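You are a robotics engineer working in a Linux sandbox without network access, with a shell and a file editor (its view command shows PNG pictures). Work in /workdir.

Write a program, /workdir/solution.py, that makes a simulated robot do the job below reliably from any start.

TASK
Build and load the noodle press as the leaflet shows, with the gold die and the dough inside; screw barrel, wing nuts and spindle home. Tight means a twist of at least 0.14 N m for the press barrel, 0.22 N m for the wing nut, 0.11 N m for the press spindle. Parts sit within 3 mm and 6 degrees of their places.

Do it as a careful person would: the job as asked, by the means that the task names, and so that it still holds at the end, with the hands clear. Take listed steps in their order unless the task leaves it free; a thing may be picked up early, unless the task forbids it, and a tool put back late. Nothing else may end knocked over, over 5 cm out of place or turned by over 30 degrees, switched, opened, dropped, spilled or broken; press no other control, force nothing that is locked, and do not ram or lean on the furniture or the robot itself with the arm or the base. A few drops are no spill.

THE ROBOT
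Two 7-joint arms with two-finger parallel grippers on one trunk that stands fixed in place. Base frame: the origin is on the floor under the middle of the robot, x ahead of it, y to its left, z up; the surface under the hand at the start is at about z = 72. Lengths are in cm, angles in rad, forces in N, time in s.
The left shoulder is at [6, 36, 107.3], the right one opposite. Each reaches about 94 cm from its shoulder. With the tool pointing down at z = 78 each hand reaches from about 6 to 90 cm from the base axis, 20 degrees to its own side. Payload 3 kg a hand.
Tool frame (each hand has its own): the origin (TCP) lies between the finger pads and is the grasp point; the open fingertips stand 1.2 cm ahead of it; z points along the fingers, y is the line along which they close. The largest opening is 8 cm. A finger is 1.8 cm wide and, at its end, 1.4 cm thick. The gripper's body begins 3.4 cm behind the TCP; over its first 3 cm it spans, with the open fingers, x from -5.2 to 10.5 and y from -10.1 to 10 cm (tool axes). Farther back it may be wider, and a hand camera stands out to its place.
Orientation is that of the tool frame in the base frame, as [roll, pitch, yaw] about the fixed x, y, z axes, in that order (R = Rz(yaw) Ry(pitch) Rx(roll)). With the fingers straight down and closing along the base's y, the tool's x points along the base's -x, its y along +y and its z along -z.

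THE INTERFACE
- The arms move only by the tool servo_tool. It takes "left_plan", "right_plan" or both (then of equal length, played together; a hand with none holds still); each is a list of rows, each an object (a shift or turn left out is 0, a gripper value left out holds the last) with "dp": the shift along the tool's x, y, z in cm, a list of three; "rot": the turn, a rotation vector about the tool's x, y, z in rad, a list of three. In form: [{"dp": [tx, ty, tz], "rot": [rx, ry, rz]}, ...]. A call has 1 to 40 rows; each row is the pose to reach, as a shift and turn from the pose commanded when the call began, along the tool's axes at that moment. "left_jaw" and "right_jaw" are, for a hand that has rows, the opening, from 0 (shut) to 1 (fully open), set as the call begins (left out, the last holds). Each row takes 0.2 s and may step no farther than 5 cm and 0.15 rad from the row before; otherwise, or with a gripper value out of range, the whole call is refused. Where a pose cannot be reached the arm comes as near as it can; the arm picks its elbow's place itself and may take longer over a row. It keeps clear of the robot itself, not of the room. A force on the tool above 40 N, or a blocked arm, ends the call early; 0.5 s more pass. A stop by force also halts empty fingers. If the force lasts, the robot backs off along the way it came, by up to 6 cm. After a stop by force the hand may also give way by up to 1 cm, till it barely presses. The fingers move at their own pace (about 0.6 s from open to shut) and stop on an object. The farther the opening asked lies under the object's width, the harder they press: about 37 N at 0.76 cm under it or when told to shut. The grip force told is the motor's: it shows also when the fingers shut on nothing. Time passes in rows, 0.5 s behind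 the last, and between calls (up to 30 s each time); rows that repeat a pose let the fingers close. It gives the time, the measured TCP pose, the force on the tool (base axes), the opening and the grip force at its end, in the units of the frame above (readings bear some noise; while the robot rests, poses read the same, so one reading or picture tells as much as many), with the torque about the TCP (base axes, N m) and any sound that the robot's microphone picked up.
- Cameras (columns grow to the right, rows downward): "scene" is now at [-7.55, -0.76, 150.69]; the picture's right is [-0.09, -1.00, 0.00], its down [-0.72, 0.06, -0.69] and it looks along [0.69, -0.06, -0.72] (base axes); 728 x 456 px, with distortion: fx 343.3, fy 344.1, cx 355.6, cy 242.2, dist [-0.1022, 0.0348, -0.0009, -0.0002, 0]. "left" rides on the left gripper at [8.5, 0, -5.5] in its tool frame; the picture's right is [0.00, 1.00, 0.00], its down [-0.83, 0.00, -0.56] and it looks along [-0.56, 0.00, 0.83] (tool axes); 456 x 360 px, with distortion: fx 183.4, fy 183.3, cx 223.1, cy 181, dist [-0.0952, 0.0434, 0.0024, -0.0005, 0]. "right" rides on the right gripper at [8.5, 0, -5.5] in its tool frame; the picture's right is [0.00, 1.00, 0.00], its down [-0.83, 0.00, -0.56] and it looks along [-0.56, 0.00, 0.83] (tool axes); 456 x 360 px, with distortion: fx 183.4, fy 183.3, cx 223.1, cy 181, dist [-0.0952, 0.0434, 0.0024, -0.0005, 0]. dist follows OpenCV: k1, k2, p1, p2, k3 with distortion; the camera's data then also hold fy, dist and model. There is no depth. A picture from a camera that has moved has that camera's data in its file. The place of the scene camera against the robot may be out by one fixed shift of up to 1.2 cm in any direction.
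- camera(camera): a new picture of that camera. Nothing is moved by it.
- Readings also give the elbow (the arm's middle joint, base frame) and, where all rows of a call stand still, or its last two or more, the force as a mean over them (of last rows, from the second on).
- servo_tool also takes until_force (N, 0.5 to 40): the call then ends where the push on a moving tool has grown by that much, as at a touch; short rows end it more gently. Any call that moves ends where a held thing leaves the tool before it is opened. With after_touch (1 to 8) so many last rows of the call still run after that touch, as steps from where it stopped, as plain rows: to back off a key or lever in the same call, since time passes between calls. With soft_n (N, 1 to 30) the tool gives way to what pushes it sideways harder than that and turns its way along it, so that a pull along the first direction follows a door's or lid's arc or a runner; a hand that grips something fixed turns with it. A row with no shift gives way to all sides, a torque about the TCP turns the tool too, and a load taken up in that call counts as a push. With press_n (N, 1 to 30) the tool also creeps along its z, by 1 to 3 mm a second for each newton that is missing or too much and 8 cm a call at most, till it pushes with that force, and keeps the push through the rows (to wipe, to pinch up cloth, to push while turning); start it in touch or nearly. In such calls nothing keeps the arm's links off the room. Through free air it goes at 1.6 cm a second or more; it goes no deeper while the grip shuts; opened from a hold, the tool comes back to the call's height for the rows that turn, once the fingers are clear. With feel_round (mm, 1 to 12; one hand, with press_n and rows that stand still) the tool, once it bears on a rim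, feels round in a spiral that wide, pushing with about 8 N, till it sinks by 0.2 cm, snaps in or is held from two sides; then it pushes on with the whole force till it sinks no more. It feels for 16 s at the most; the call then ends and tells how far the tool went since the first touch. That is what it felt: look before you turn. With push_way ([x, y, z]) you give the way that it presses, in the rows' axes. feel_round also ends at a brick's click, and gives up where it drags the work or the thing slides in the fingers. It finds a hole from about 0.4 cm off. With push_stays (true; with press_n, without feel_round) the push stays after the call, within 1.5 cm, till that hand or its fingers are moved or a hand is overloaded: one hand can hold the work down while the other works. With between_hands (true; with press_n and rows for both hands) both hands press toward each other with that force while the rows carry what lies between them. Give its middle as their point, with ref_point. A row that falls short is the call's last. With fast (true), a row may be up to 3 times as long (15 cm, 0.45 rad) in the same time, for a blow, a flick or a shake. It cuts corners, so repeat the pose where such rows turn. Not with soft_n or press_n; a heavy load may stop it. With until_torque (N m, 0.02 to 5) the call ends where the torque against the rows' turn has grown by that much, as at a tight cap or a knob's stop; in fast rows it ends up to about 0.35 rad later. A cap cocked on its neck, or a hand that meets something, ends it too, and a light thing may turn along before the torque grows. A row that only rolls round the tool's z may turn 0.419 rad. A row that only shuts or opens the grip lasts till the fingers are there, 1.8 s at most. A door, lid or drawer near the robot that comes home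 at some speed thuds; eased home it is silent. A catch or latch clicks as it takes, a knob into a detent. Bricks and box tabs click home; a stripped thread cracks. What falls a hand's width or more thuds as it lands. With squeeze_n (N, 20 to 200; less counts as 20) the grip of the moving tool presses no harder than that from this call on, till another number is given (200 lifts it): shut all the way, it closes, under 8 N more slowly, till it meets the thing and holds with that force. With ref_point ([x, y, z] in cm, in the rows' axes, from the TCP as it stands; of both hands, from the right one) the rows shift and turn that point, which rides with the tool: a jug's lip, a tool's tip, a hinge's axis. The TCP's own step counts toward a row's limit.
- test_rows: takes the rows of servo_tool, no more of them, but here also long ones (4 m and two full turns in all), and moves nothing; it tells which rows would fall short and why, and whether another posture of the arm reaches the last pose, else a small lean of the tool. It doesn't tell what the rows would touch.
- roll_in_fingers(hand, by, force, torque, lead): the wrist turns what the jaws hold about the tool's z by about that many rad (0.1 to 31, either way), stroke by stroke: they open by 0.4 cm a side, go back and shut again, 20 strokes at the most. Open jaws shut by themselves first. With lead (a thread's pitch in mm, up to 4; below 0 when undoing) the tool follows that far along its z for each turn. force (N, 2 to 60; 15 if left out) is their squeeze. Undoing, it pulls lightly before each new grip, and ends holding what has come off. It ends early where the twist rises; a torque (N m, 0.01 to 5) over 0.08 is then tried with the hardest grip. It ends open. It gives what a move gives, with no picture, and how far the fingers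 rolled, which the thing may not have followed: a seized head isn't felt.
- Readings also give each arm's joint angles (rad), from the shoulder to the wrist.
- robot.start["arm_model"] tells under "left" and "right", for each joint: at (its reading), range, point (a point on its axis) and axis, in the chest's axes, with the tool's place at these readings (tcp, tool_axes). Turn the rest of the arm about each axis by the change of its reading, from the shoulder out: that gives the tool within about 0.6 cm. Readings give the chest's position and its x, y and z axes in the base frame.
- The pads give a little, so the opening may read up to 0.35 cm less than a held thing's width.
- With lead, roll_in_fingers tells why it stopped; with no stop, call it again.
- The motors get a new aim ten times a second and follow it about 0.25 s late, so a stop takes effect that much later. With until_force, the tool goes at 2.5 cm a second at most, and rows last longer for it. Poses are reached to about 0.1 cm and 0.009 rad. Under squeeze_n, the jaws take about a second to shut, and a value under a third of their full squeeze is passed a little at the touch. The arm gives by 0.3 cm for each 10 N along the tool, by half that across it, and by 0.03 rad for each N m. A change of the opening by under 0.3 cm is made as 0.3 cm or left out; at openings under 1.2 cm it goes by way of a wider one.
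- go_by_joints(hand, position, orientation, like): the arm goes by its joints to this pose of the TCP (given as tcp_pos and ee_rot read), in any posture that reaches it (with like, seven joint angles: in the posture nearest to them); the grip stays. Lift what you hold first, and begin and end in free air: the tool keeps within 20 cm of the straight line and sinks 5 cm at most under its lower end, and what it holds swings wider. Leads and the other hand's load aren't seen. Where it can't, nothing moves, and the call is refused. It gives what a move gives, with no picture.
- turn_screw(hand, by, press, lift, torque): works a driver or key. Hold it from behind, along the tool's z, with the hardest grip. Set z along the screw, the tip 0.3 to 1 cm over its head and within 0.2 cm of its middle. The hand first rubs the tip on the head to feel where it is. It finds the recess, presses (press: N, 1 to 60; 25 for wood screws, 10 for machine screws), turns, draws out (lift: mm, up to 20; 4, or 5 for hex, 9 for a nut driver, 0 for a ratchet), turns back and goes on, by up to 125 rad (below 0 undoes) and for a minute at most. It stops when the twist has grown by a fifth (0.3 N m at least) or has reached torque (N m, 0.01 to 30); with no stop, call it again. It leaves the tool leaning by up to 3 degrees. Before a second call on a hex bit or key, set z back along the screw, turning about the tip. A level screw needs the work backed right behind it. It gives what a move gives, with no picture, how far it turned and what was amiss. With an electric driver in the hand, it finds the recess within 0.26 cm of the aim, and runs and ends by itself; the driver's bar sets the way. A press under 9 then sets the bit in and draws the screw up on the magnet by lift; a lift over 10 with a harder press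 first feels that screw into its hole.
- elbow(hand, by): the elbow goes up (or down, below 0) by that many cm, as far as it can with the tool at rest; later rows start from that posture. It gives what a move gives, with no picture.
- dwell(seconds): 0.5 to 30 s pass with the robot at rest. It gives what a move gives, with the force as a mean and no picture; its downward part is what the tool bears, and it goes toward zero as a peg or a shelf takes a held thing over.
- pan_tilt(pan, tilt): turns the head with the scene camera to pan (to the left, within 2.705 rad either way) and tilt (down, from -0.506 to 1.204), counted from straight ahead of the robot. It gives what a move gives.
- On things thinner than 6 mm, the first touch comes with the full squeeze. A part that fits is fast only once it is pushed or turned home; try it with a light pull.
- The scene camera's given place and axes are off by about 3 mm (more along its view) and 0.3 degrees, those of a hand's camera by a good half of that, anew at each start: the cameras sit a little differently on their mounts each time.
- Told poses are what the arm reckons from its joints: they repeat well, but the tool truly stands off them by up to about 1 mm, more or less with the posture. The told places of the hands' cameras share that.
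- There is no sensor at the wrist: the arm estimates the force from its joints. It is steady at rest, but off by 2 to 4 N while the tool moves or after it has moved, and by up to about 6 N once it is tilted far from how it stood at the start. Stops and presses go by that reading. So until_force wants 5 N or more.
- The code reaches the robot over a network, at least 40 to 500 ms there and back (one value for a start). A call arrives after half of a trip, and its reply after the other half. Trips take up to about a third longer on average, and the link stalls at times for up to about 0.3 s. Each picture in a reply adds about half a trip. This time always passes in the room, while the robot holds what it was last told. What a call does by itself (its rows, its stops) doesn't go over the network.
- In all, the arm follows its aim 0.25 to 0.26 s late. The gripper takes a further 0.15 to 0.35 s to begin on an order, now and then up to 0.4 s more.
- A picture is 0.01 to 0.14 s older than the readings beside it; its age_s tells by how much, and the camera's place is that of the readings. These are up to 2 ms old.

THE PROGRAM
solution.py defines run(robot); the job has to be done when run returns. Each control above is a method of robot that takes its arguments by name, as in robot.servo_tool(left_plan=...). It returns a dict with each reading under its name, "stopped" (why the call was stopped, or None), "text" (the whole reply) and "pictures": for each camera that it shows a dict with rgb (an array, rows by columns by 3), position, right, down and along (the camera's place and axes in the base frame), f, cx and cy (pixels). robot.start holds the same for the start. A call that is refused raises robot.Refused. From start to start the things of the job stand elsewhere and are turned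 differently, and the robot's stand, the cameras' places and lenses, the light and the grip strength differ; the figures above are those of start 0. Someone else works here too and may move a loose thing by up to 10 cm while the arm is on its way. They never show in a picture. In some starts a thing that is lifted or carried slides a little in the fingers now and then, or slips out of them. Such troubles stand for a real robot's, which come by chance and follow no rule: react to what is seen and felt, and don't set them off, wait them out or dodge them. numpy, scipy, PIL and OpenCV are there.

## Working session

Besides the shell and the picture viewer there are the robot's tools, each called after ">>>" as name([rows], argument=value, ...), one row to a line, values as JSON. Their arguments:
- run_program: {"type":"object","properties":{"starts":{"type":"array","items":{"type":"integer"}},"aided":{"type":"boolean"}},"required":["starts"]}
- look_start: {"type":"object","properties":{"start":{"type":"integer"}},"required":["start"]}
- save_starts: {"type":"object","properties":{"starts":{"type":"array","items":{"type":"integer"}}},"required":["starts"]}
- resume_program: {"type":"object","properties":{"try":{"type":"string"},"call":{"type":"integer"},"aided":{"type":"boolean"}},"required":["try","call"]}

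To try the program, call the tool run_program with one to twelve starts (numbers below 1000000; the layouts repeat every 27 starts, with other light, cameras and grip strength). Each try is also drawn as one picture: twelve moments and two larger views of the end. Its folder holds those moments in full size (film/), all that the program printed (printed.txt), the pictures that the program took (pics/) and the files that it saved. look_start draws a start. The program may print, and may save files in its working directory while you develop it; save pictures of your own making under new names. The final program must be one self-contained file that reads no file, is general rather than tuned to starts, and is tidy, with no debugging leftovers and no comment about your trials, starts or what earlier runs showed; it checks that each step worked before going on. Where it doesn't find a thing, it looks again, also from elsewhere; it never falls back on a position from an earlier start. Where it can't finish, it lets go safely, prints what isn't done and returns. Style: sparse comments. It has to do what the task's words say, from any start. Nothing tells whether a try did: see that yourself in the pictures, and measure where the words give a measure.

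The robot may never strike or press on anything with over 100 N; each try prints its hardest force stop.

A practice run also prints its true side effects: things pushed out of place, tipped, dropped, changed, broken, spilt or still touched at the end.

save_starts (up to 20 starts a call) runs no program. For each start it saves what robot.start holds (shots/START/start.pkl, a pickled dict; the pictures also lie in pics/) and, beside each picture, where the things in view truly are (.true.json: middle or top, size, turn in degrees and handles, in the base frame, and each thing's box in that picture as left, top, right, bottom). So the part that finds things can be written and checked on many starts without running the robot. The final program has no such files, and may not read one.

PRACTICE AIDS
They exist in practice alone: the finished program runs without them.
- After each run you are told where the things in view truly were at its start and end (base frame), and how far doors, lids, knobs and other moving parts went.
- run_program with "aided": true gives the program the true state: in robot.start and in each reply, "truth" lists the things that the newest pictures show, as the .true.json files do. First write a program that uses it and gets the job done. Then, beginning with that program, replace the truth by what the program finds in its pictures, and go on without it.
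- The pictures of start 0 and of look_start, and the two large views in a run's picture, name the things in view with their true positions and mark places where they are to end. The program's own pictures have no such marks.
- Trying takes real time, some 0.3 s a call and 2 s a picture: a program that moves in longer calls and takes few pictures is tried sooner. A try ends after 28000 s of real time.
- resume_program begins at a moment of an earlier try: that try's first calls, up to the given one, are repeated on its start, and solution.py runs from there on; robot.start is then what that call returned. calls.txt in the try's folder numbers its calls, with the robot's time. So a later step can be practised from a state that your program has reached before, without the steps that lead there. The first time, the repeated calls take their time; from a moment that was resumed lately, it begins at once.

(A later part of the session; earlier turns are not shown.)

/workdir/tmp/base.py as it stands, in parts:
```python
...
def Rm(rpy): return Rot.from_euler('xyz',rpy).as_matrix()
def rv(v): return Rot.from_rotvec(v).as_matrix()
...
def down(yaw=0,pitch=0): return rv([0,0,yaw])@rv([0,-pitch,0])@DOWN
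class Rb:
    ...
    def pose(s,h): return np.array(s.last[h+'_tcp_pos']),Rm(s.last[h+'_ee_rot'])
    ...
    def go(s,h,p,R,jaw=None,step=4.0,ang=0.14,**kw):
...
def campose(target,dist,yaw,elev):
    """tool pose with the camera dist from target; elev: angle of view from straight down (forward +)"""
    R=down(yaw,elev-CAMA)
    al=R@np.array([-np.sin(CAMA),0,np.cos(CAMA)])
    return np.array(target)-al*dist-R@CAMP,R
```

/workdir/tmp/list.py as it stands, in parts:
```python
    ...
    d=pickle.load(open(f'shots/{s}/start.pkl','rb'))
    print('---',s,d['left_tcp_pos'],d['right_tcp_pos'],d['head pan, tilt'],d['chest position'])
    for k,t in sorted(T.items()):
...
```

View /workdir/tmp/v.png

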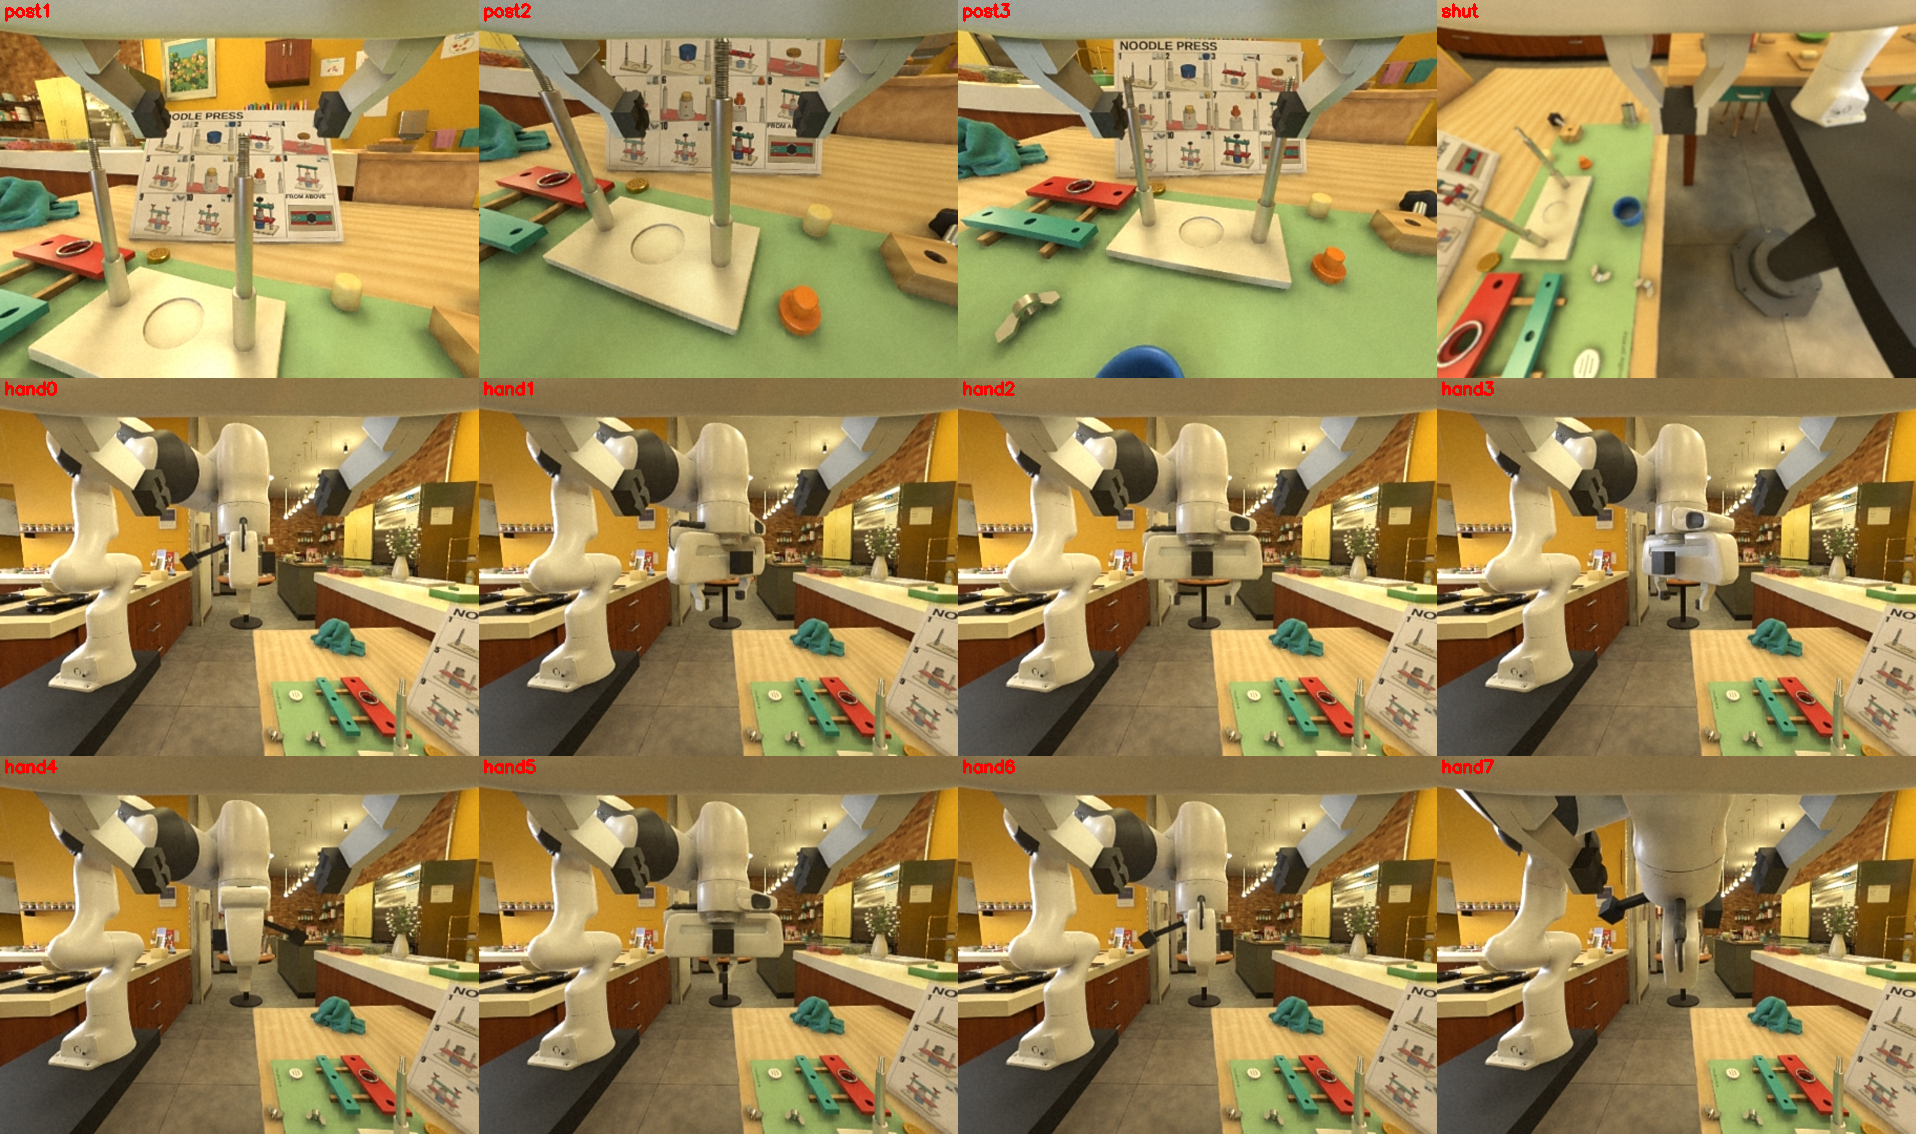

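```bash
cd /workdir; cat > tmp/geo.py <<'E'
import numpy as np,cv2,pickle,sys
sys.path.insert(0,'/workdir/tmp')
from base import *
def proj(p,X):
    X=np.asarray(X,float)-p['position']
    x=X@p['right'];y=X@p['down'];z=X@p['along']
    z=np.where(z>1e-3,z,1e-3)
    x=x/z;y=y/z
    k1,k2,p1,p2,k3=p['dist']; r=np.minimum(x*x+y*y,4.0)
    s=1+r*(k1+r*(k2+r*k3))
    return np.stack([p['f']*(x*s+2*p1*x*y+p2*(r+2*x*x))+p['cx'],p['fy']*(y*s+p1*(r+2*y*y)+2*p2*x*y)+p['cy']],-1)
def load(f):
    p,st,tr=pickle.load(open(f+'.pkl','rb')); return p,st,tr
def ortho(p,o,u,v,ur,vr,res=25,tick=1):
    o,u,v=[np.array(a,float) for a in (o,u,v)]
    U=np.arange(ur[0],ur[1],np.sign(ur[1]-ur[0])/res);V=np.arange(vr[0],vr[1],np.sign(vr[1]-vr[0])/res)
    X=o+U[None,:,None]*u+V[:,None,None]*v
    m=proj(p,X).astype(np.float32)
    im=cv2.remap(np.ascontiguousarray(p['rgb'][:,:,::-1]),m[...,0],m[...,1],cv2.INTER_CUBIC)
    g=im.copy()
    for a in np.arange(np.ceil(min(ur)/tick)*tick,max(ur),tick):
        c=int(round(abs(a-ur[0])*res)); cv2.line(g,(c,0),(c,len(V)),(255,0,255) if a==0 else (255,255,0),1); cv2.putText(im,'%g'%a,(c+1,10),0,0.35,(0,0,255),1);cv2.putText(g,'%g'%a,(c+1,10),0,0.35,(0,0,255),1)
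    for a in np.arange(np.ceil(min(vr)/tick)*tick,max(vr),tick):
        c=int(round(abs(a-vr[0])*res)); cv2.line(g,(0,c),(len(U),c),(255,0,255) if a==0 else (255,255,0),1); cv2.putText(im,'%g'%a,(1,c-1),0,0.35,(0,0,255),1);cv2.putText(g,'%g'%a,(1,c-1),0,0.35,(0,0,255),1)
    return cv2.addWeighted(im,0.65,g,0.35,0)
def hcat(ims):
    H=max(i.shape[0] for i in ims)
    return np.hstack([cv2.copyMakeBorder(i,0,H-i.shape[0],0,4,cv2.BORDER_CONSTANT) for i in ims])
def vcat(ims):
    W=max(i.shape[1] for i in ims)
    return np.vstack([cv2.copyMakeBorder(i,0,4,0,W-i.shape[1],cv2.BORDER_CONSTANT) for i in ims])
E
cat > tmp/m1.py <<'E'
from geo import *
d='/workdir/runs/005_start0/'
ims=[]
for n,ax,ur in (('hand0',0,(-10,13)),('hand2',1,(-13,13))):
    p,st,_=load(d+n); R=Rm(st['left_ee_rot']); o=st['left_tcp_pos']
    ims.append(ortho(p,o,R[:,ax],R[:,2],ur,(-31,3),22,2))
p,st,_=load(d+'post1')
u=np.array([77.5,-5,0])-p['position']; u[2]=0; u/=np.linalg.norm(u); u=np.array([u[1],-u[0],0])
ims.append(ortho(p,[77.5,-5,0],u,[0,0,1],(-2,2),(92,72.5),45,1))
p,st,_=load(d+'post2')
u=np.array([77.5,-5,0])-p['position']; u[2]=0; u/=np.linalg.norm(u); u=np.array([u[1],-u[0],0])
ims.append(ortho(p,[77.5,-5,0],u,[0,0,1],(-2,2),(92,72.5),45,1))
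cv2.imwrite('/workdir/tmp/v.png',hcat(ims))
E
cd tmp; python3 m1.py
```

```text
(no output)
```

View /workdir/tmp/v.png

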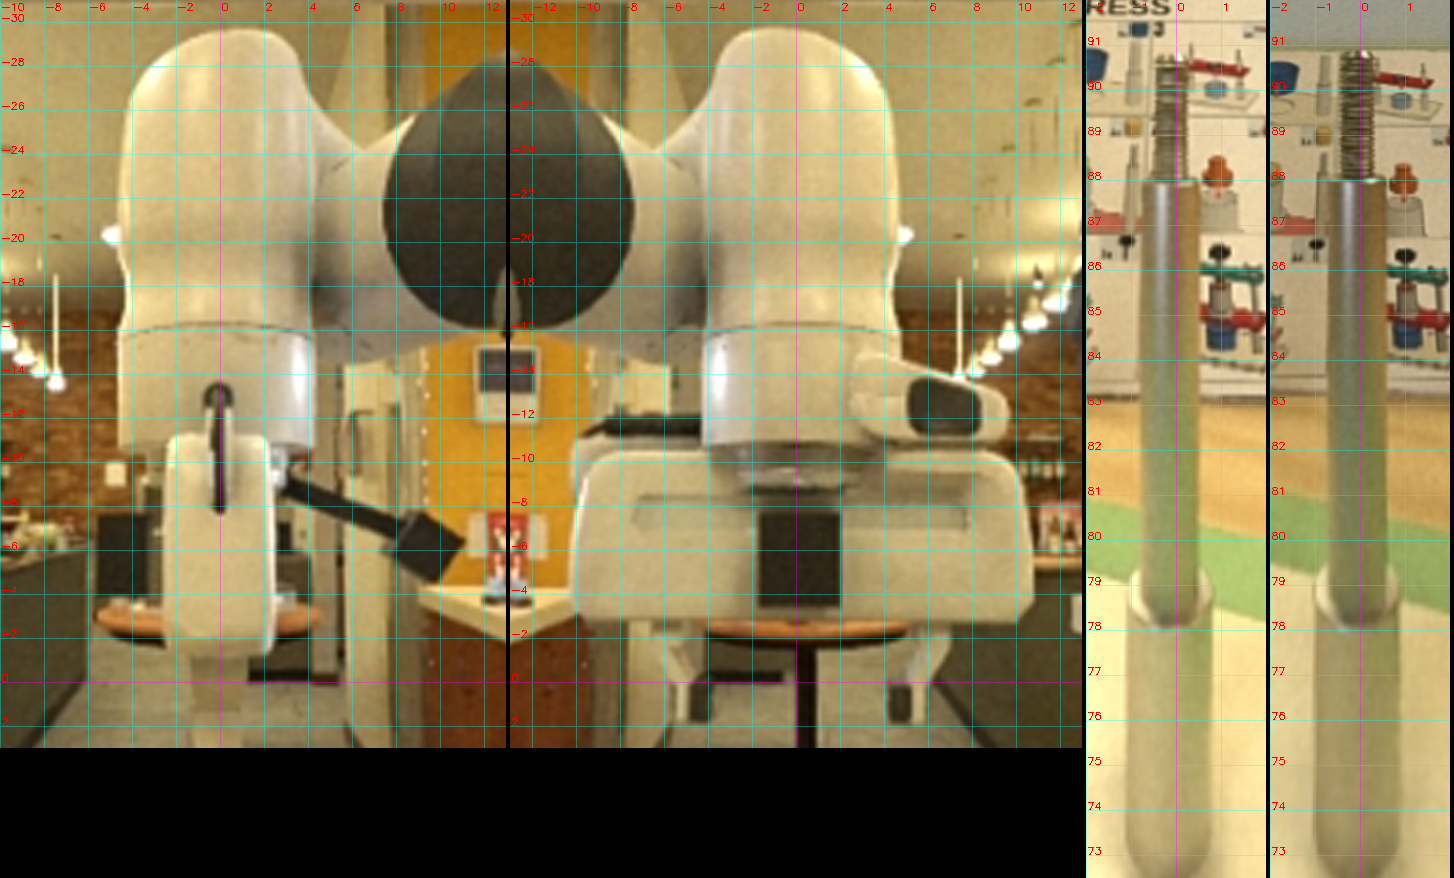

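```bash
cd /workdir; cat >> tmp/base.py <<'E'
def tilt(az,t,yaw):
    """tool leaning so that it points toward azimuth az by t; yaw of the untilted tool"""
    return rv(np.array([np.sin(az),-np.cos(az),0])*t)@down(yaw)
def show(b,h,tag=''):
    l=b.last
    print(tag,h,l[h+'_tcp_pos'],l[h+'_ee_rot'],'F',l[h+'_contact_force'],'T',l[h+'_ft_torque'],'open',l[h+'_opening'],l[h+'_grasp_force'],l['stopped'],'t',l['time'])
    for x in l['text'].split('\n'):
        if not any(x.startswith(k) for k in ('time','left_','right_','chest','head','left joints','right joints')): print('   >',x)
def jaw(b,h,w,n=4,**kw):
    b.last=b.r.servo_tool(**{h+'_plan':[{'dp':[0,0,0]}]*n,h+'_jaw':w/8},**kw); show(b,h,'jaw')
def rel(b,h,d,**kw):
    p,R=b.pose(h); return b.go(h,p+np.array(d),R,**kw)
def truth(b,c,name,keys=None):
    r=b.r.camera(camera=c); p=r['pictures'][c]
    cv2.imwrite(name+'.png',p['rgb'][:,:,::-1]); pickle.dump((p,{k:v for k,v in b.last.items() if k!='pictures'},r.get('truth')),open(name+'.pkl','wb'))
    T=r.get('truth') or []
    if isinstance(T,dict): T=T['things']
    for t in T:
        if keys is None or any(k in t['name'] for k in keys): print('  truth',name,t['name'],t['centre'],t['yaw'],t['tilt'])
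    return T
def look(b,h,t,d,y,e,n,keys=()):
    p,R=campose(t,d,y,e)
    b.go(h,p,R); return truth(b,h,n,keys)
E
cat tmp/base.py > solution.py; cat >> solution.py <<'E'
def run(robot):
    b=Rb(robot); h='right'
    b.go('left',[50,30,106],down())
    b.go(h,[70,-15,100],down())
    b.go(h,[77.5,-15,95],down(),jaw=0.4)
    for d in (0.1,-0.05,0.05,0.02,0.02,0.02,0.02,-0.1):
        b.last=robot.servo_tool(right_plan=[{'dp':[d,d,0]}]); show(b,h,'small %g'%d)
    b.go(h,[77.5,-15,87.8],down(),step=2)
    b.last=robot.dwell(seconds=1); show(b,h)
    jaw(b,h,0)
    rel(b,h,[0,0,3],step=0.5)
    b.last=robot.dwell(seconds=1); show(b,h)
    truth(b,'scene','lifted',['stand'])
    rel(b,h,[7,0,0],step=1)
    truth(b,'scene','lifted2',['stand'])
    rel(b,h,[0,0,-3.5],step=0.5,until_force=15)
    jaw(b,h,3)
    rel(b,h,[-2,0,8])
    truth(b,'scene','end',['stand'])
E
```

```text
(no output)
```

>>> run_program(starts=[16], aided=true)

```text
start 16: the program ran to its end; ended at 32 s after 23 calls; force stops 0; side effects: none; picture: runs/006_start16/film.png
truly, at the start (base frame, cm): press bridge middle [82.0, 13.5, 74.6], turned -90.0 degrees; round-hole die middle [64.0, 9.0, 73.1], turned -90.0 degrees; noodle cup middle [64.8, -37.9, 74.4], turned -3.0 degrees; noodle dough roll middle [67.9, -16.2, 74.2], turned 104.0 degrees; piston middle [74.8, -32.7, 74.1], turned -163.0 degrees; press yoke middle [73.0, 13.5, 74.4], turned -90.0 degrees; press barrel middle [80.1, -39.4, 75.5], turned -177.0 degrees; wing nut middle [69.3, 7.1, 73.4], turned -88.0 degrees; wing nut middle [69.3, -23.4, 73.4], turned 53.0 degrees; press spindle middle [88.8, -43.4, 73.9], turned 33.0 degrees; ribbon die middle [64.0, 17.0, 73.1], turned -90.0 degrees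; press stand middle [77.5, -8.0, 81.7], turned -90.0 degrees; noodle press kit board middle [73.0, -8.0, 73.7], turned -90.0 degrees
truly, at the end (base frame, cm): press bridge middle [82.0, 13.5, 74.6], turned -90.0 degrees; round-hole die middle [64.0, 9.0, 73.1], turned -90.0 degrees; noodle cup middle [64.8, -37.9, 74.4], turned -3.0 degrees; noodle dough roll middle [67.9, -16.2, 74.2], turned 104.0 degrees; piston middle [74.8, -32.7, 74.1], turned -163.0 degrees; press yoke middle [73.0, 13.5, 74.4], turned -90.0 degrees; press barrel middle [80.1, -39.4, 75.5], turned -177.0 degrees; wing nut middle [69.3, 7.4, 73.4], turned -88.0 degrees; wing nut middle [69.5, -23.1, 73.4], turned 53.0 degrees; press spindle middle [88.8, -43.4, 73.9], turned 33.0 degrees; press stand middle [83.2, -10.9, 81.7], turned -79.0 degrees; noodle press kit board middle [73.0, -8.0, 73.7], turned -90.0 degrees; noodle press leaflet middle [105.9, -5.2, 85.3], turned -82.0 degrees; ribbon die middle [64.0, 17.0, 73.1], turned -90.0 degrees
 [0.1, -1.4, -1.6] open 3.23 None [] t 6.3
small 0.1 right [77.36, -14.91, 95.01] [3.14, 0.007, 3.14] F [0.1, -1.2, -0.5] T [0.08, -0.23, 0.01] open 3.23 0.0 None t 7.3
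small -0.05 right [77.45, -14.94, 94.97] [3.14, 0.005, 3.14] F [-1.0, -0.4, -0.3] T [-0.01, -0.33, 0.08] open 3.23 0.0 None t 8.3
small 0.05 right [77.37, -14.94, 95.05] [3.14, 0.007, 3.14] F [-0.5, -0.4, 0.0] T [0.02, -0.27, 0.13] open 3.23 0.1 None t 9.2
small 0.02 right [77.37, -14.94, 95.05] [3.14, 0.005, 3.14] F [-0.5, -0.5, 0.1] T [0.03, -0.25, 0.11] open 3.23 0.0 None t 10.2
small 0.02 right [77.37, -14.94, 95.05] [3.14, 0.005, 3.14] F [-0.5, -0.4, 0.1] T [0.02, -0.26, 0.09] open 3.23 0.2 None t 11.2
small 0.02 right [77.37, -14.94, 95.05] [3.14, 0.005, 3.14] F [-0.4, -0.5, 0.2] T [0.03, -0.25, 0.11] open 3.23 0.1 None t 12.2
small 0.02 right [77.27, -14.81, 95.04] [3.14, 0.005, 3.14] F [-0.6, -0.6, -0.4] T [0.04, -0.25, 0.05] open 3.23 0.1 None t 13.2
small -0.1 right [77.4, -14.96, 95.03] [3.14, 0.005, 3.14] F [-0.5, 0.9, -0.2] T [-0.11, -0.12, 0.08] open 3.23 0.0 None t 14.2
right go [ 77.5 -15.   87.8] err [-0.04 -0.04  0.05] [ 0.002  0.003 -0.002] F [-0.7, 0.5, 0.1] open 3.23 None [] t 15.8
 right [77.46, -15.04, 87.85] [3.14, -0.003, 3.14] F [-0.7, 0.4, -0.4] T [-0.08, -0.12, -0.03] open 3.23 0.1 None t 17.6
jaw right [77.47, -14.93, 87.81] [3.138, -0.003, -3.133] F [0.6, 0.7, -0.6] T [0.5, -0.06, 0.21] open 1.29 37.2 None t 19.6
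right go [ 77.47 -14.93  90.81] err [ 0.04 -0.09 -0.09] [-0.017 -0.001 -0.003] F [1.0, 0.7, -20.1] open 1.52 None [] t 21.5
 right [77.53, -15.0, 90.76] [-3.138, -0.007, -3.136] F [-0.6, -0.2, -17.5] T [-0.84, -0.15, -0.01] open 1.52 37.3 None t 23.3
  truth lifted press stand [77.6, -9.2, 83.4] -90.0 11
right go [ 84.53 -15.    90.76] err [-0.76 -0.05 -0.01] [ 0.005 -0.007  0.003] F [-3.1, 0.1, -14.1] open 1.48 None [] t 26.1
  truth lifted2 press stand [82.4, -9.2, 83.5] -80.0 10
right go [ 83.77 -15.05  87.25] err [ 0.2  -0.51  3.  ] [ 0.004 -0.011 -0.002] F [-0.3, 0.1, -17.0] open 1.44 stopped in row 5 (right hand): the force on the tool changed by as much as was asked; the commanded pose now lies on the row's line, as far along as the tool got [] t 28.3
jaw right [84.19, -15.82, 90.61] [3.138, 0.015, 3.141] F [0.4, -6.9, -6.7] T [0.05, 0.05, -0.19] open 3.12 2.9 None t 30.4
right go [ 82.19 -15.82  98.61] err [-0.14  0.28 -0.35] [-0.     0.004  0.004] F [0.6, -2.0, -1.0] open 3.04 None [] t 31.7
  truth end press stand [83.2, -10.9, 81.7] -79.0 0
```

```bash
cd /workdir; python3 -c "
import cv2
im=cv2.imread('runs/006_start16/film.png'); print(im.shape)
h=im.shape[0]; cv2.imwrite('tmp/v.png',im[int(h*0.55):])"
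```

```text
(1000, 1280, 3)
```

View /workdir/tmp/v.png

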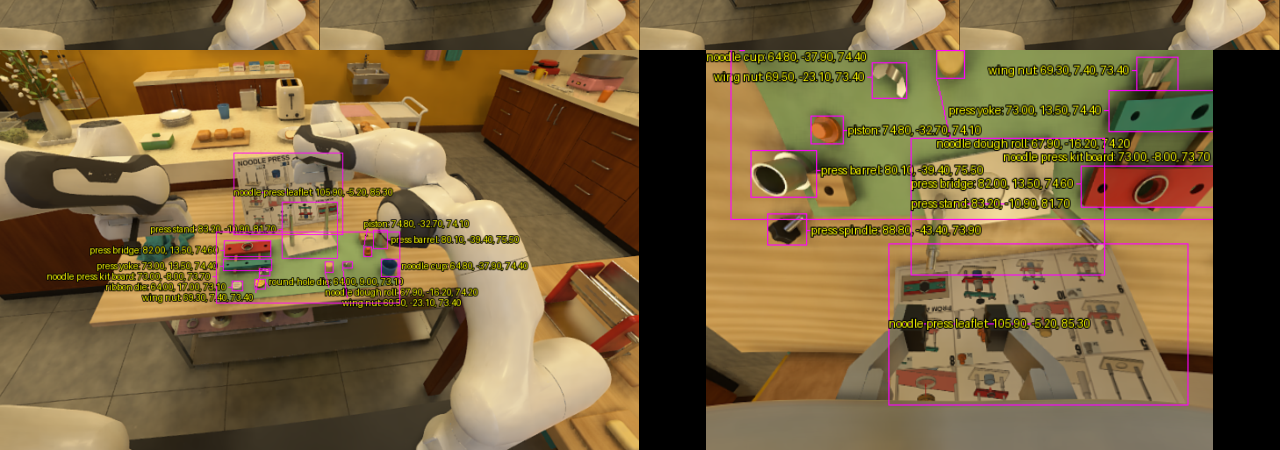

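```bash
cd /workdir; cat > tmp/base.py <<'E'
import numpy as np, cv2, json, pickle
from scipy.spatial.transform import Rotation as Rot
def Rm(rpy): return Rot.from_euler('xyz',rpy).as_matrix()
def rv(v): return Rot.from_rotvec(v).as_matrix()
DOWN=np.diag([-1.,1,-1])
def down(yaw=0,pitch=0): return rv([0,0,yaw])@rv([0,-pitch,0])@DOWN
def tilt(az,t,yaw): return rv(np.array([np.sin(az),-np.cos(az),0])*t)@down(yaw)
CAMP=np.array([8.5,0,-5.5]); CAMA=np.arctan2(0.56,0.83)
def campose(target,dist,yaw,elev):
    R=down(yaw,elev-CAMA)
    al=R@np.array([-np.sin(CAMA),0,np.cos(CAMA)])
    return np.array(target)-al*dist-R@CAMP,R
class Rb:
    def __init__(s,robot):
        s.r=robot; s.last=robot.start; s.cmd={}
        for h in ('left','right'): s.cmd[h]=s.pose(h)
    def pose(s,h): return np.array(s.last[h+'_tcp_pos']),Rm(s.last[h+'_ee_rot'])
    def sync(s,h): s.cmd[h]=s.pose(h)
    def go(s,h,p,R=None,jaw=None,step=4.0,ang=0.14,hold=0,quiet=False,**kw):
        p0,R0=s.cmd[h]; p=np.array(p,float)
        if R is None: R=R0
        d=R0.T@(p-p0); w=Rot.from_matrix(R0.T@R).as_rotvec()
        n=int(max(1,np.ceil(np.linalg.norm(d)/step),np.ceil(np.linalg.norm(w)/ang))); n=min(n,40-hold)
        rows=[{'dp':(d*k/n).tolist(),'rot':(w*k/n).tolist()} for k in list(range(1,n+1))+[n]*hold]
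        a={h+'_plan':rows}
        if jaw is not None: a[h+'_jaw']=jaw/8
        s.last=s.r.servo_tool(**a,**kw)
        q,Q=s.pose(h)
        s.cmd[h]=(p,R)
        if s.last['stopped'] or 'out of reach' in s.last['text'] or 'press_n' in kw or 'soft_n' in kw: s.sync(h)
        if not quiet or s.last['stopped']: show(s,h,'go e=%s %s'%(np.round(q-p,2),np.round(Rot.from_matrix(Q@R.T).as_rotvec(),3)))
        return s.last
    def fine(s,h,p,R=None):
        if R is None: R=s.cmd[h][1]
        s.go(h,p,R,quiet=True)
        for i in range(4):
            q,Q=s.pose(h); e=np.array(p)-q
            if np.abs(e).max()<0.05: break
            s.go(h,s.cmd[h][0]+e*0.8,R,quiet=True)
        show(s,h,'fine %d e=%s'%(i,np.round(s.pose(h)[0]-p,2)))
def show(b,h,tag=''):
    l=b.last
    print(h[0],tag,l[h+'_tcp_pos'],'F',l[h+'_contact_force'],'T',l[h+'_ft_torque'],'o',l[h+'_opening'],l[h+'_grasp_force'],'t',l['time'])
    for x in l['text'].split('\n'):
        if x and not any(x.startswith(k) for k in ('time','left_','right_','chest','head','left joints','right joints','truth')): print('   >',x[:330])
def jaw(b,h,w,n=4,**kw):
    b.last=b.r.servo_tool(**{h+'_plan':[{'dp':[0,0,0]}]*n,h+'_jaw':w/8},**kw); show(b,h,'jaw')
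def rel(b,h,d,**kw):
    p,R=b.cmd[h]; return b.go(h,p+np.array(d),R,**kw)
def truth(b,c,name,keys=None):
    r=b.r.camera(camera=c); p=r['pictures'][c]
    cv2.imwrite(name+'.png',p['rgb'][:,:,::-1]); pickle.dump((p,{k:v for k,v in b.last.items() if k!='pictures'},r.get('truth')),open(name+'.pkl','wb'))
    T=r.get('truth') or []
    if isinstance(T,dict): T=T['things']
    T=[t for t in T if keys is None or any(k in t['name'] for k in keys)]
    for t in T: print('  truth',name,t['name'],t['centre'],t['yaw'],t['tilt'])
    return T
def look(b,h,t,d,y,e,n,keys=()):
    p,R=campose(t,d,y,e)
    b.go(h,p,R,quiet=True); return truth(b,h,n,keys)
def up(b,h,z=100,**kw):
    p,R=b.cmd[h]; b.go(h,[p[0],p[1],z],R,quiet=True,**kw)
E
cat > tmp/ex.sh <<'E'
#!/bin/bash
cat /workdir/tmp/base.py - > /workdir/solution.py
E
chmod +x tmp/ex.sh; tmp/ex.sh <<'E'
def run(robot):
    b=Rb(robot); h='right'; L='left'
    b.go(L,[50,30,106],down(),quiet=True)
    b.go(h,[64.8,-37.9,85],down(0.8),jaw=8,quiet=True)
    b.fine(h,[64.8,-37.9,75.6])
    jaw(b,h,0,squeeze_n=20)
    up(b,h,99); truth(b,h,'cupheld',['cup'])
    b.go(h,[77.5,-8,99],down(0.8))
    b.go(h,[77.5,-8,78.5],step=2,until_force=8)
    b.fine(h,[77.5,-8,78])
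    truth(b,h,'cupover',['cup'])
    b.go(h,[77.5,-8,75.5],step=0.3,until_force=7)
    jaw(b,h,7.5); up(b,h,99,step=2); truth(b,h,'cupin',['cup','stand'])
    b.go(h,[55,-30,104],down(),quiet=True)
    b.go(L,[82,13.5,95],down(-1.57),jaw=8)
    b.fine(L,[82,13.5,74.4])
    jaw(b,L,0,squeeze_n=200)
    up(b,L,85); b.last=robot.dwell(seconds=1); show(b,L,'w'); truth(b,L,'brheld',['bridge'])
    b.go(L,[62,13.5,85],quiet=True); b.go(L,[62,-5,85])
    b.go(L,[62,-5,72.8],step=1,until_force=7)
    jaw(b,L,8); up(b,L,95); b.go(L,[50,30,106],down(),quiet=True)
    look(b,h,[62,-5,74],13,0,0.3,'br1',['bridge'])
    look(b,h,[62,-5,74],13,0,1.0,'br2',['bridge'])
    look(b,h,[62,-5,74],22,0,0.0,'br3',['bridge'])
E
```

```text
(no output)
```

>>> run_program(starts=[16], aided=true)

```text
start 16: the program ran to its end; ended at 74 s after 35 calls; force stops 1, the hardest at 40 N; side effects: none; picture: runs/007_start16/film.png
truly, at the start (base frame, cm): press bridge middle [82.0, 13.5, 74.6], turned -90.0 degrees; round-hole die middle [64.0, 9.0, 73.1], turned -90.0 degrees; noodle cup middle [64.8, -37.9, 74.4], turned -3.0 degrees; noodle dough roll middle [67.9, -16.2, 74.2], turned 104.0 degrees; piston middle [74.8, -32.7, 74.1], turned -163.0 degrees; press yoke middle [73.0, 13.5, 74.4], turned -90.0 degrees; press barrel middle [80.1, -39.4, 75.5], turned -177.0 degrees; wing nut middle [69.3, 7.1, 73.4], turned -88.0 degrees; wing nut middle [69.3, -23.4, 73.4], turned 53.0 degrees; press spindle middle [88.8, -43.4, 73.9], turned 33.0 degrees; ribbon die middle [64.0, 17.0, 73.1], turned -90.0 degrees; press stand middle [77.5, -8.0, 81.7], turned -90.0 degrees; noodle press kit board middle [73.0, -8.0, 73.7], turned -90.0 degrees
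truly, at the end (base frame, cm): press bridge middle [62.0, -4.9, 73.4], turned -90.0 degrees; round-hole die middle [64.0, 9.0, 73.1], turned -90.0 degrees; noodle cup middle [77.6, -8.0, 75.4], turned -3.0 degrees; noodle dough roll middle [67.9, -16.2, 74.2], turned 104.0 degrees; piston middle [74.8, -32.7, 74.1], turned -163.0 degrees; press yoke middle [73.0, 13.5, 74.4], turned -90.0 degrees; press barrel middle [80.1, -39.4, 75.5], turned -177.0 degrees; wing nut middle [69.3, 6.8, 73.4], turned -88.0 degrees; wing nut middle [69.5, -23.1, 73.4], turned 53.0 degrees; noodle press kit board middle [73.0, -8.0, 73.7], turned -90.0 degrees; press stand middle [77.5, -8.0, 81.7], turned -90.0 degrees; ribbon die middle [64.0, 17.0, 73.1], turned -90.0 degrees; noodle press leaflet middle [105.9, -5.2, 85.3], turned -82.0 degrees
r fine 1 e=[-0.01  0.    0.  ] [64.79, -37.9, 75.6] F [-1.5, -0.3, -0.4] T [0.08, -0.43, 0.13] o 8.02 0.1 t 6.4
r jaw [64.77, -37.89, 75.56] F [-1.5, -0.3, -0.4] T [0.05, -0.41, 0.14] o 5.7 17.9 t 9.2
  truth cupheld noodle cup [64.9, -37.9, 97.9] -3.0 0
r go e=[ 0.09 -0.07  0.04] [-0.002  0.001 -0.002] [77.59, -8.07, 99.04] F [1.3, 0.3, -1.9] T [-0.11, -0.06, -0.07] o 5.7 17.4 t 14.2
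r go e=[0.   0.04 0.02] [-0.003  0.    -0.002] [77.5, -7.96, 78.52] F [1.3, -0.6, 1.8] T [0.23, 0.06, 0.13] o 5.7 17.3 t 23.2
r fine 0 e=[0.03 0.05 0.03] [77.53, -7.95, 78.03] F [0.5, -1.1, 1.0] T [0.2, 0.03, 0.12] o 5.7 17.6 t 24.3
  truth cupover noodle cup [77.6, -8.0, 76.8] -3.0 0
r go e=[0.02 0.   1.1 ] [-0.003  0.    -0.002] [77.52, -8.0, 76.6] F [0.0, 0.2, 0.2] T [-0.08, -0.13, 0.14] o 5.7 17.9 t 27.1
   > stopped in row 8 (right hand): the force on the tool changed by as much as was asked; the commanded pose now lies on the row's line, as far along as the tool got
r jaw [77.52, -8.0, 76.6] F [-0.1, 0.4, 0.0] T [-0.08, -0.12, 0.15] o 7.49 0.1 t 29.1
  truth cupin noodle cup [77.6, -8.0, 75.4] -3.0 0
  truth cupin press stand [77.5, -8.0, 81.7] -90.0 0
l go e=[-0.06 -0.09 -0.08] [ 0.002  0.004 -0.003] [81.94, 13.41, 94.92] F [0.7, 0.1, -1.4] T [0.06, 0.02, 0.08] o 8.02 0.0 t 39.1
l fine 1 e=[ 0.01 -0.04  0.05] [82.01, 13.46, 74.45] F [-0.3, 0.6, 0.2] T [-0.04, 0.02, 0.06] o 8.02 0.1 t 42.3
l jaw [82.02, 13.46, 74.43] F [-0.6, 0.8, 0.2] T [-0.03, -0.03, 0.08] o 5.78 36.7 t 44.3
l w [81.97, 13.45, 84.91] F [0.9, 3.2, -3.5] T [-0.24, 0.19, -0.01] o 5.78 36.4 t 47.6
  truth brheld press bridge [82.0, 13.5, 85.1] -90.0 0
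l go e=[-0.04 -0.08 -0.08] [ 0.004 -0.     0.   ] [61.96, -5.08, 84.92] F [0.7, 1.3, -1.3] T [-0.05, 0.14, -0.08] o 5.78 36.9 t 51.7
l go e=[-0.05  0.    1.02] [ 0.002 -0.    -0.001] [61.95, -5.0, 73.82] F [-0.7, -1.3, -0.4] T [0.1, -0.06, -0.02] o 5.78 37.1 t 57.2
   > stops so far: 1, the hardest at 40 N
   > stopped in row 13 (left hand): the force on the tool passed its limit at 40 N (the readings are from after the stop); the commanded pose is now the measured one
l jaw [61.96, -4.99, 73.82] F [-0.1, -0.3, 1.1] T [0.08, -0.01, 0.0] o 7.98 0.1 t 59.2
   > stops so far: 1, the hardest at 40 N
  truth br1 press bridge [62.0, -4.9, 73.4] -90.0 0
  truth br2 press bridge [62.0, -4.9, 73.4] -90.0 0
  truth br3 press bridge [62.0, -4.9, 73.4] -90.0 0
```

```bash
cd /workdir/tmp; cat > m1.py <<'E'
from geo import *
d='/workdir/runs/007_start16/'
p1,_,_=load(d+'br1');p2,_,_=load(d+'br2');p3,_,_=load(d+'br3')
a=ortho(p1,[62,-4.9,73.6],[0,-1,0],[1,0,0],(-9.5,9.5),(3.5,-3.5),50,1)
b=ortho(p1,[62,-4.9,74.2],[0,-1,0],[1,0,0],(-3,3),(3.5,-3.5),50,0.5)
c=cv2.resize(np.ascontiguousarray(p2['rgb'][::-1,::-1,::-1])[130:230,160:310],None,fx=4,fy=4,interpolation=cv2.INTER_CUBIC)
e=cv2.resize(np.ascontiguousarray(p1['rgb'][::-1,::-1,::-1])[130:230,180:290],None,fx=4,fy=4,interpolation=cv2.INTER_CUBIC)
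p,_,_=load(d+'cupover')
f=np.ascontiguousarray(p['rgb'][::-1,::-1,::-1])
cv2.imwrite('/workdir/tmp/v.png',vcat([hcat([a,b]),hcat([c,e,f])]))
E
python3 m1.py
```

```text
(no output)
```

View /workdir/tmp/v.png

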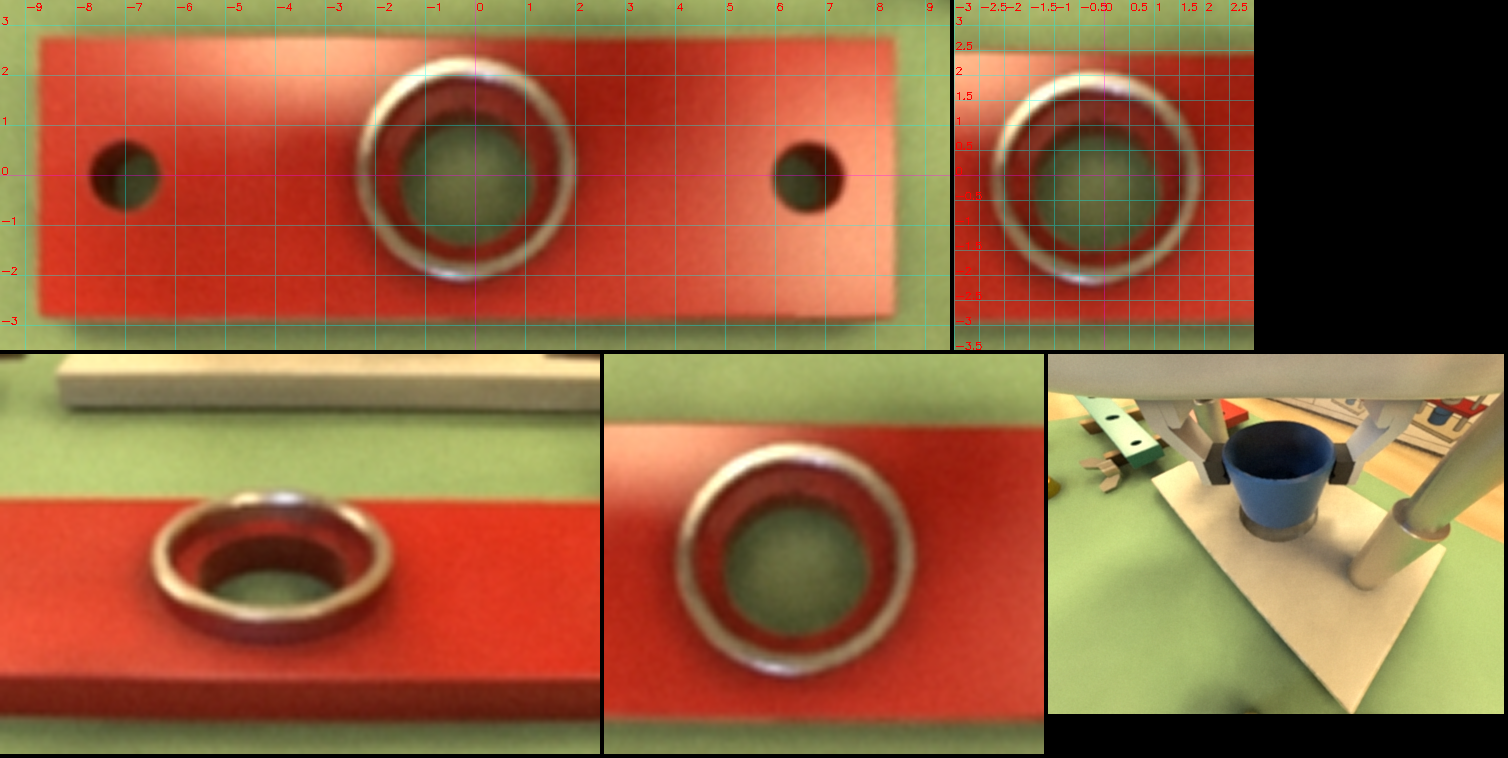

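```bash
cd /workdir; tmp/ex.sh <<'E'
def run(robot):
    b=Rb(robot); h='right'; L='left'
    b.go(h,[62,-4.9,80],down(0.8),jaw=6,quiet=True)
    b.fine(h,[62,-4.9,74.7])
    jaw(b,h,0,squeeze_n=200)
    up(b,h,96,step=2); T=truth(b,h,'brheld',['bridge'])
    off=np.array(T[0]['centre'])-b.pose(h)[0]; print(off)
    b.go(h,[77.5,-8,96],quiet=True)
    b.fine(h,np.array([77.5,-8,92.2])-off); truth(b,h,'brover',['bridge'])
    rel(b,h,[0,0,-5],step=0.2,until_force=7); truth(b,h,'br2',['bridge'])
    rel(b,h,[0,0,-6.5],step=0.3,until_force=7)
    rel(b,h,[0,0,-2],step=0.1,until_force=7); truth(b,h,'br3',['bridge','stand'])
    jaw(b,h,6); up(b,h,99,step=2); truth(b,h,'br4',['bridge','stand'])
    b.go(h,[64,9,99],down(0.8),jaw=5.5,quiet=True)
    b.fine(h,[64,9,73.9]); jaw(b,h,0); up(b,h,96);T=truth(b,h,'dieheld',['round'])
    off=np.array(T[0]['centre'])-b.pose(h)[0]; print(off)
    b.go(h,[77.5,-8,96],quiet=True)
    b.fine(h,np.array([77.5,-8,81.2])-off); truth(b,h,'dieover',['round'])
    rel(b,h,[0,0,-2],step=0.1,until_force=7); truth(b,h,'die2',['round'])
    jaw(b,h,5); up(b,h,99,step=2); truth(b,h,'die3',['round'])
    b.go(h,[80.1,-39.4,90],down(0.8),jaw=7,quiet=True)
    b.go(h,[80.1,-39.4,82],quiet=True);truth(b,h,'bar0',['barrel'])
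    b.fine(h,[80.1,-39.4,77.8]); jaw(b,h,0); up(b,h,99);T=truth(b,h,'barheld',['barrel'])
    b.go(h,[60,-12,105],down(0.8)@rv([0,0,0]),quiet=True)
    b.go(h,[55,-5,105],tilt(1.57,1.3,1.57))
    look(b,L,[55,-1,104],16,-1.57,1.3,'barunder')
    look(b,L,[55,-3,104],16,-1.0,1.3,'barunder2')
    b.go(L,[50,30,106],down(),quiet=True)
    b.go(h,[60,-12,105],down(0.8),quiet=True)
E
```

```text
(no output)
```

>>> resume_program(try="007_start16", call=35, aided=true)

```text
start 16: the program ran to its end; ended at 177 s after 62 calls; force stops 2, the hardest at 40 N; side effects: noodle barrel is still touched; picture: runs/008_start16/film.png
truly, at the start (base frame, cm): press bridge middle [82.0, 13.5, 74.6], turned -90.0 degrees; round-hole die middle [64.0, 9.0, 73.1], turned -90.0 degrees; noodle cup middle [64.8, -37.9, 74.4], turned -3.0 degrees; noodle dough roll middle [67.9, -16.2, 74.2], turned 104.0 degrees; piston middle [74.8, -32.7, 74.1], turned -163.0 degrees; press yoke middle [73.0, 13.5, 74.4], turned -90.0 degrees; press barrel middle [80.1, -39.4, 75.5], turned -177.0 degrees; wing nut middle [69.3, 7.1, 73.4], turned -88.0 degrees; wing nut middle [69.3, -23.4, 73.4], turned 53.0 degrees; press spindle middle [88.8, -43.4, 73.9], turned 33.0 degrees; ribbon die middle [64.0, 17.0, 73.1], turned -90.0 degrees; press stand middle [77.5, -8.0, 81.7], turned -90.0 degrees; noodle press kit board middle [73.0, -8.0, 73.7], turned -90.0 degrees
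truly, at the end (base frame, cm): press bridge middle [62.2, -4.7, 73.4], turned -90.0 degrees; round-hole die middle [77.3, -8.0, 74.5], turned -90.0 degrees; noodle cup middle [77.6, -8.0, 75.4], turned -3.0 degrees; noodle dough roll middle [67.9, -16.2, 74.2], turned 104.0 degrees; piston middle [74.8, -32.7, 74.1], turned -163.0 degrees; press yoke middle [73.0, 13.5, 74.4], turned -90.0 degrees; press barrel middle [60.2, -12.1, 102.7], turned -178.0 degrees; wing nut middle [69.3, 6.8, 73.4], turned -88.0 degrees; wing nut middle [69.5, -23.1, 73.4], turned 53.0 degrees; press spindle middle [88.8, -43.4, 73.9], turned 33.0 degrees; noodle press kit board middle [73.0, -8.0, 73.7], turned -90.0 degrees; press stand middle [77.5, -8.0, 81.7], turned -90.0 degrees; ribbon die middle [64.0, 17.0, 73.1], turned -90.0 degrees
e [62.2, -4.7, 73.4] -90.0 0
r go e=[ 0.04 -0.05  0.  ] [-0.001 -0.001 -0.   ] [76.99, -8.34, 107.28] F [0.7, 1.4, 1.6] T [-0.26, -0.08, -0.01] o 4.22 0.0 t 101.9
   > stops so far: 2, the hardest at 40 N
  truth br2 press bridge [62.2, -4.7, 73.4] -90.0 0
r go e=[0.04 0.01 0.03] [ 0.    -0.003 -0.   ] [76.99, -8.28, 100.81] F [-1.0, -0.2, 1.7] T [-0.03, -0.2, 0.2] o 4.22 0.0 t 107.5
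   > stops so far: 2, the hardest at 40 N
r go e=[ 0.08 -0.01  0.04] [-0.001 -0.001 -0.   ] [77.03, -8.3, 98.82] F [-0.1, -0.7, -0.7] T [0.2, -0.16, 0.19] o 4.22 0.1 t 112.2
   > stops so far: 2, the hardest at 40 N
  truth br3 press bridge [62.2, -4.7, 73.4] -90.0 0
  truth br3 press stand [77.5, -8.0, 81.7] -90.0 0
r jaw [77.06, -8.28, 98.74] F [-0.3, -0.6, 0.0] T [0.15, -0.19, 0.16] o 6.04 0.1 t 114.7
   > stops so far: 2, the hardest at 40 N
  truth br4 press bridge [62.2, -4.7, 73.4] -90.0 0
  truth br4 press stand [77.5, -8.0, 81.7] -90.0 0
r fine 2 e=[ 0.01 -0.03  0.05] [64.01, 8.97, 73.95] F [2.4, -0.6, 2.0] T [0.12, 0.31, -0.01] o 5.55 0.1 t 122.1
   > stops so far: 2, the hardest at 40 N
r jaw [64.01, 8.97, 73.96] F [1.5, -0.9, 2.3] T [0.09, 0.09, -0.06] o 3.5 37.2 t 124.1
   > stops so far: 2, the hardest at 40 N
  truth dieheld round-hole die [64.0, 8.9, 95.2] -90.0 0
[ 0.11 -0.02 -0.81]
r fine 3 e=[ 0.    0.05 -0.06] [77.39, -7.93, 81.95] F [0.2, 0.2, -0.4] T [0.07, -0.04, 0.01] o 3.5 36.9 t 134.2
   > stops so far: 2, the hardest at 40 N
  truth dieover round-hole die [77.5, -8.0, 81.1] -90.0 0
r go e=[ 0.08 -0.02 -0.03] [ 0.003 -0.     0.002] [77.36, -7.94, 79.96] F [0.3, 0.1, 1.5] T [-0.09, -0.01, -0.01] o 3.5 36.7 t 139.6
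   > stops so far: 2, the hardest at 40 N
  truth die2 round-hole die [77.4, -8.0, 79.1] -90.0 0
r jaw [77.37, -7.94, 79.99] F [0.3, 0.2, 2.2] T [-0.09, 0.0, -0.01] o 4.98 0.1 t 142.1
   > stops so far: 2, the hardest at 40 N
  truth die3 round-hole die [77.3, -8.0, 74.5] -90.0 0
  truth bar0 press barrel [80.1, -39.4, 75.5] -177.0 0
r fine 3 e=[-0.01 -0.08 -0.01] [80.09, -39.48, 77.79] F [0.3, -0.2, 0.9] T [0.06, -0.07, -0.18] o 6.99 0.0 t 154.6
   > stops so far: 2, the hardest at 40 N
r jaw [80.1, -39.47, 77.8] F [0.1, -0.3, 1.0] T [0.05, -0.1, -0.22] o 3.99 36.9 t 156.5
   > stops so far: 2, the hardest at 40 N
  truth barheld press barrel [80.1, -39.5, 96.7] -177.0 0
r go e=[0.08 0.01 0.03] [ 0.002 -0.004 -0.002] [55.08, -4.99, 105.03] F [0.6, 0.3, -3.7] T [0.42, -0.39, 0.28] o 3.95 36.7 t 164.7
   > stops so far: 2, the hardest at 40 N
```

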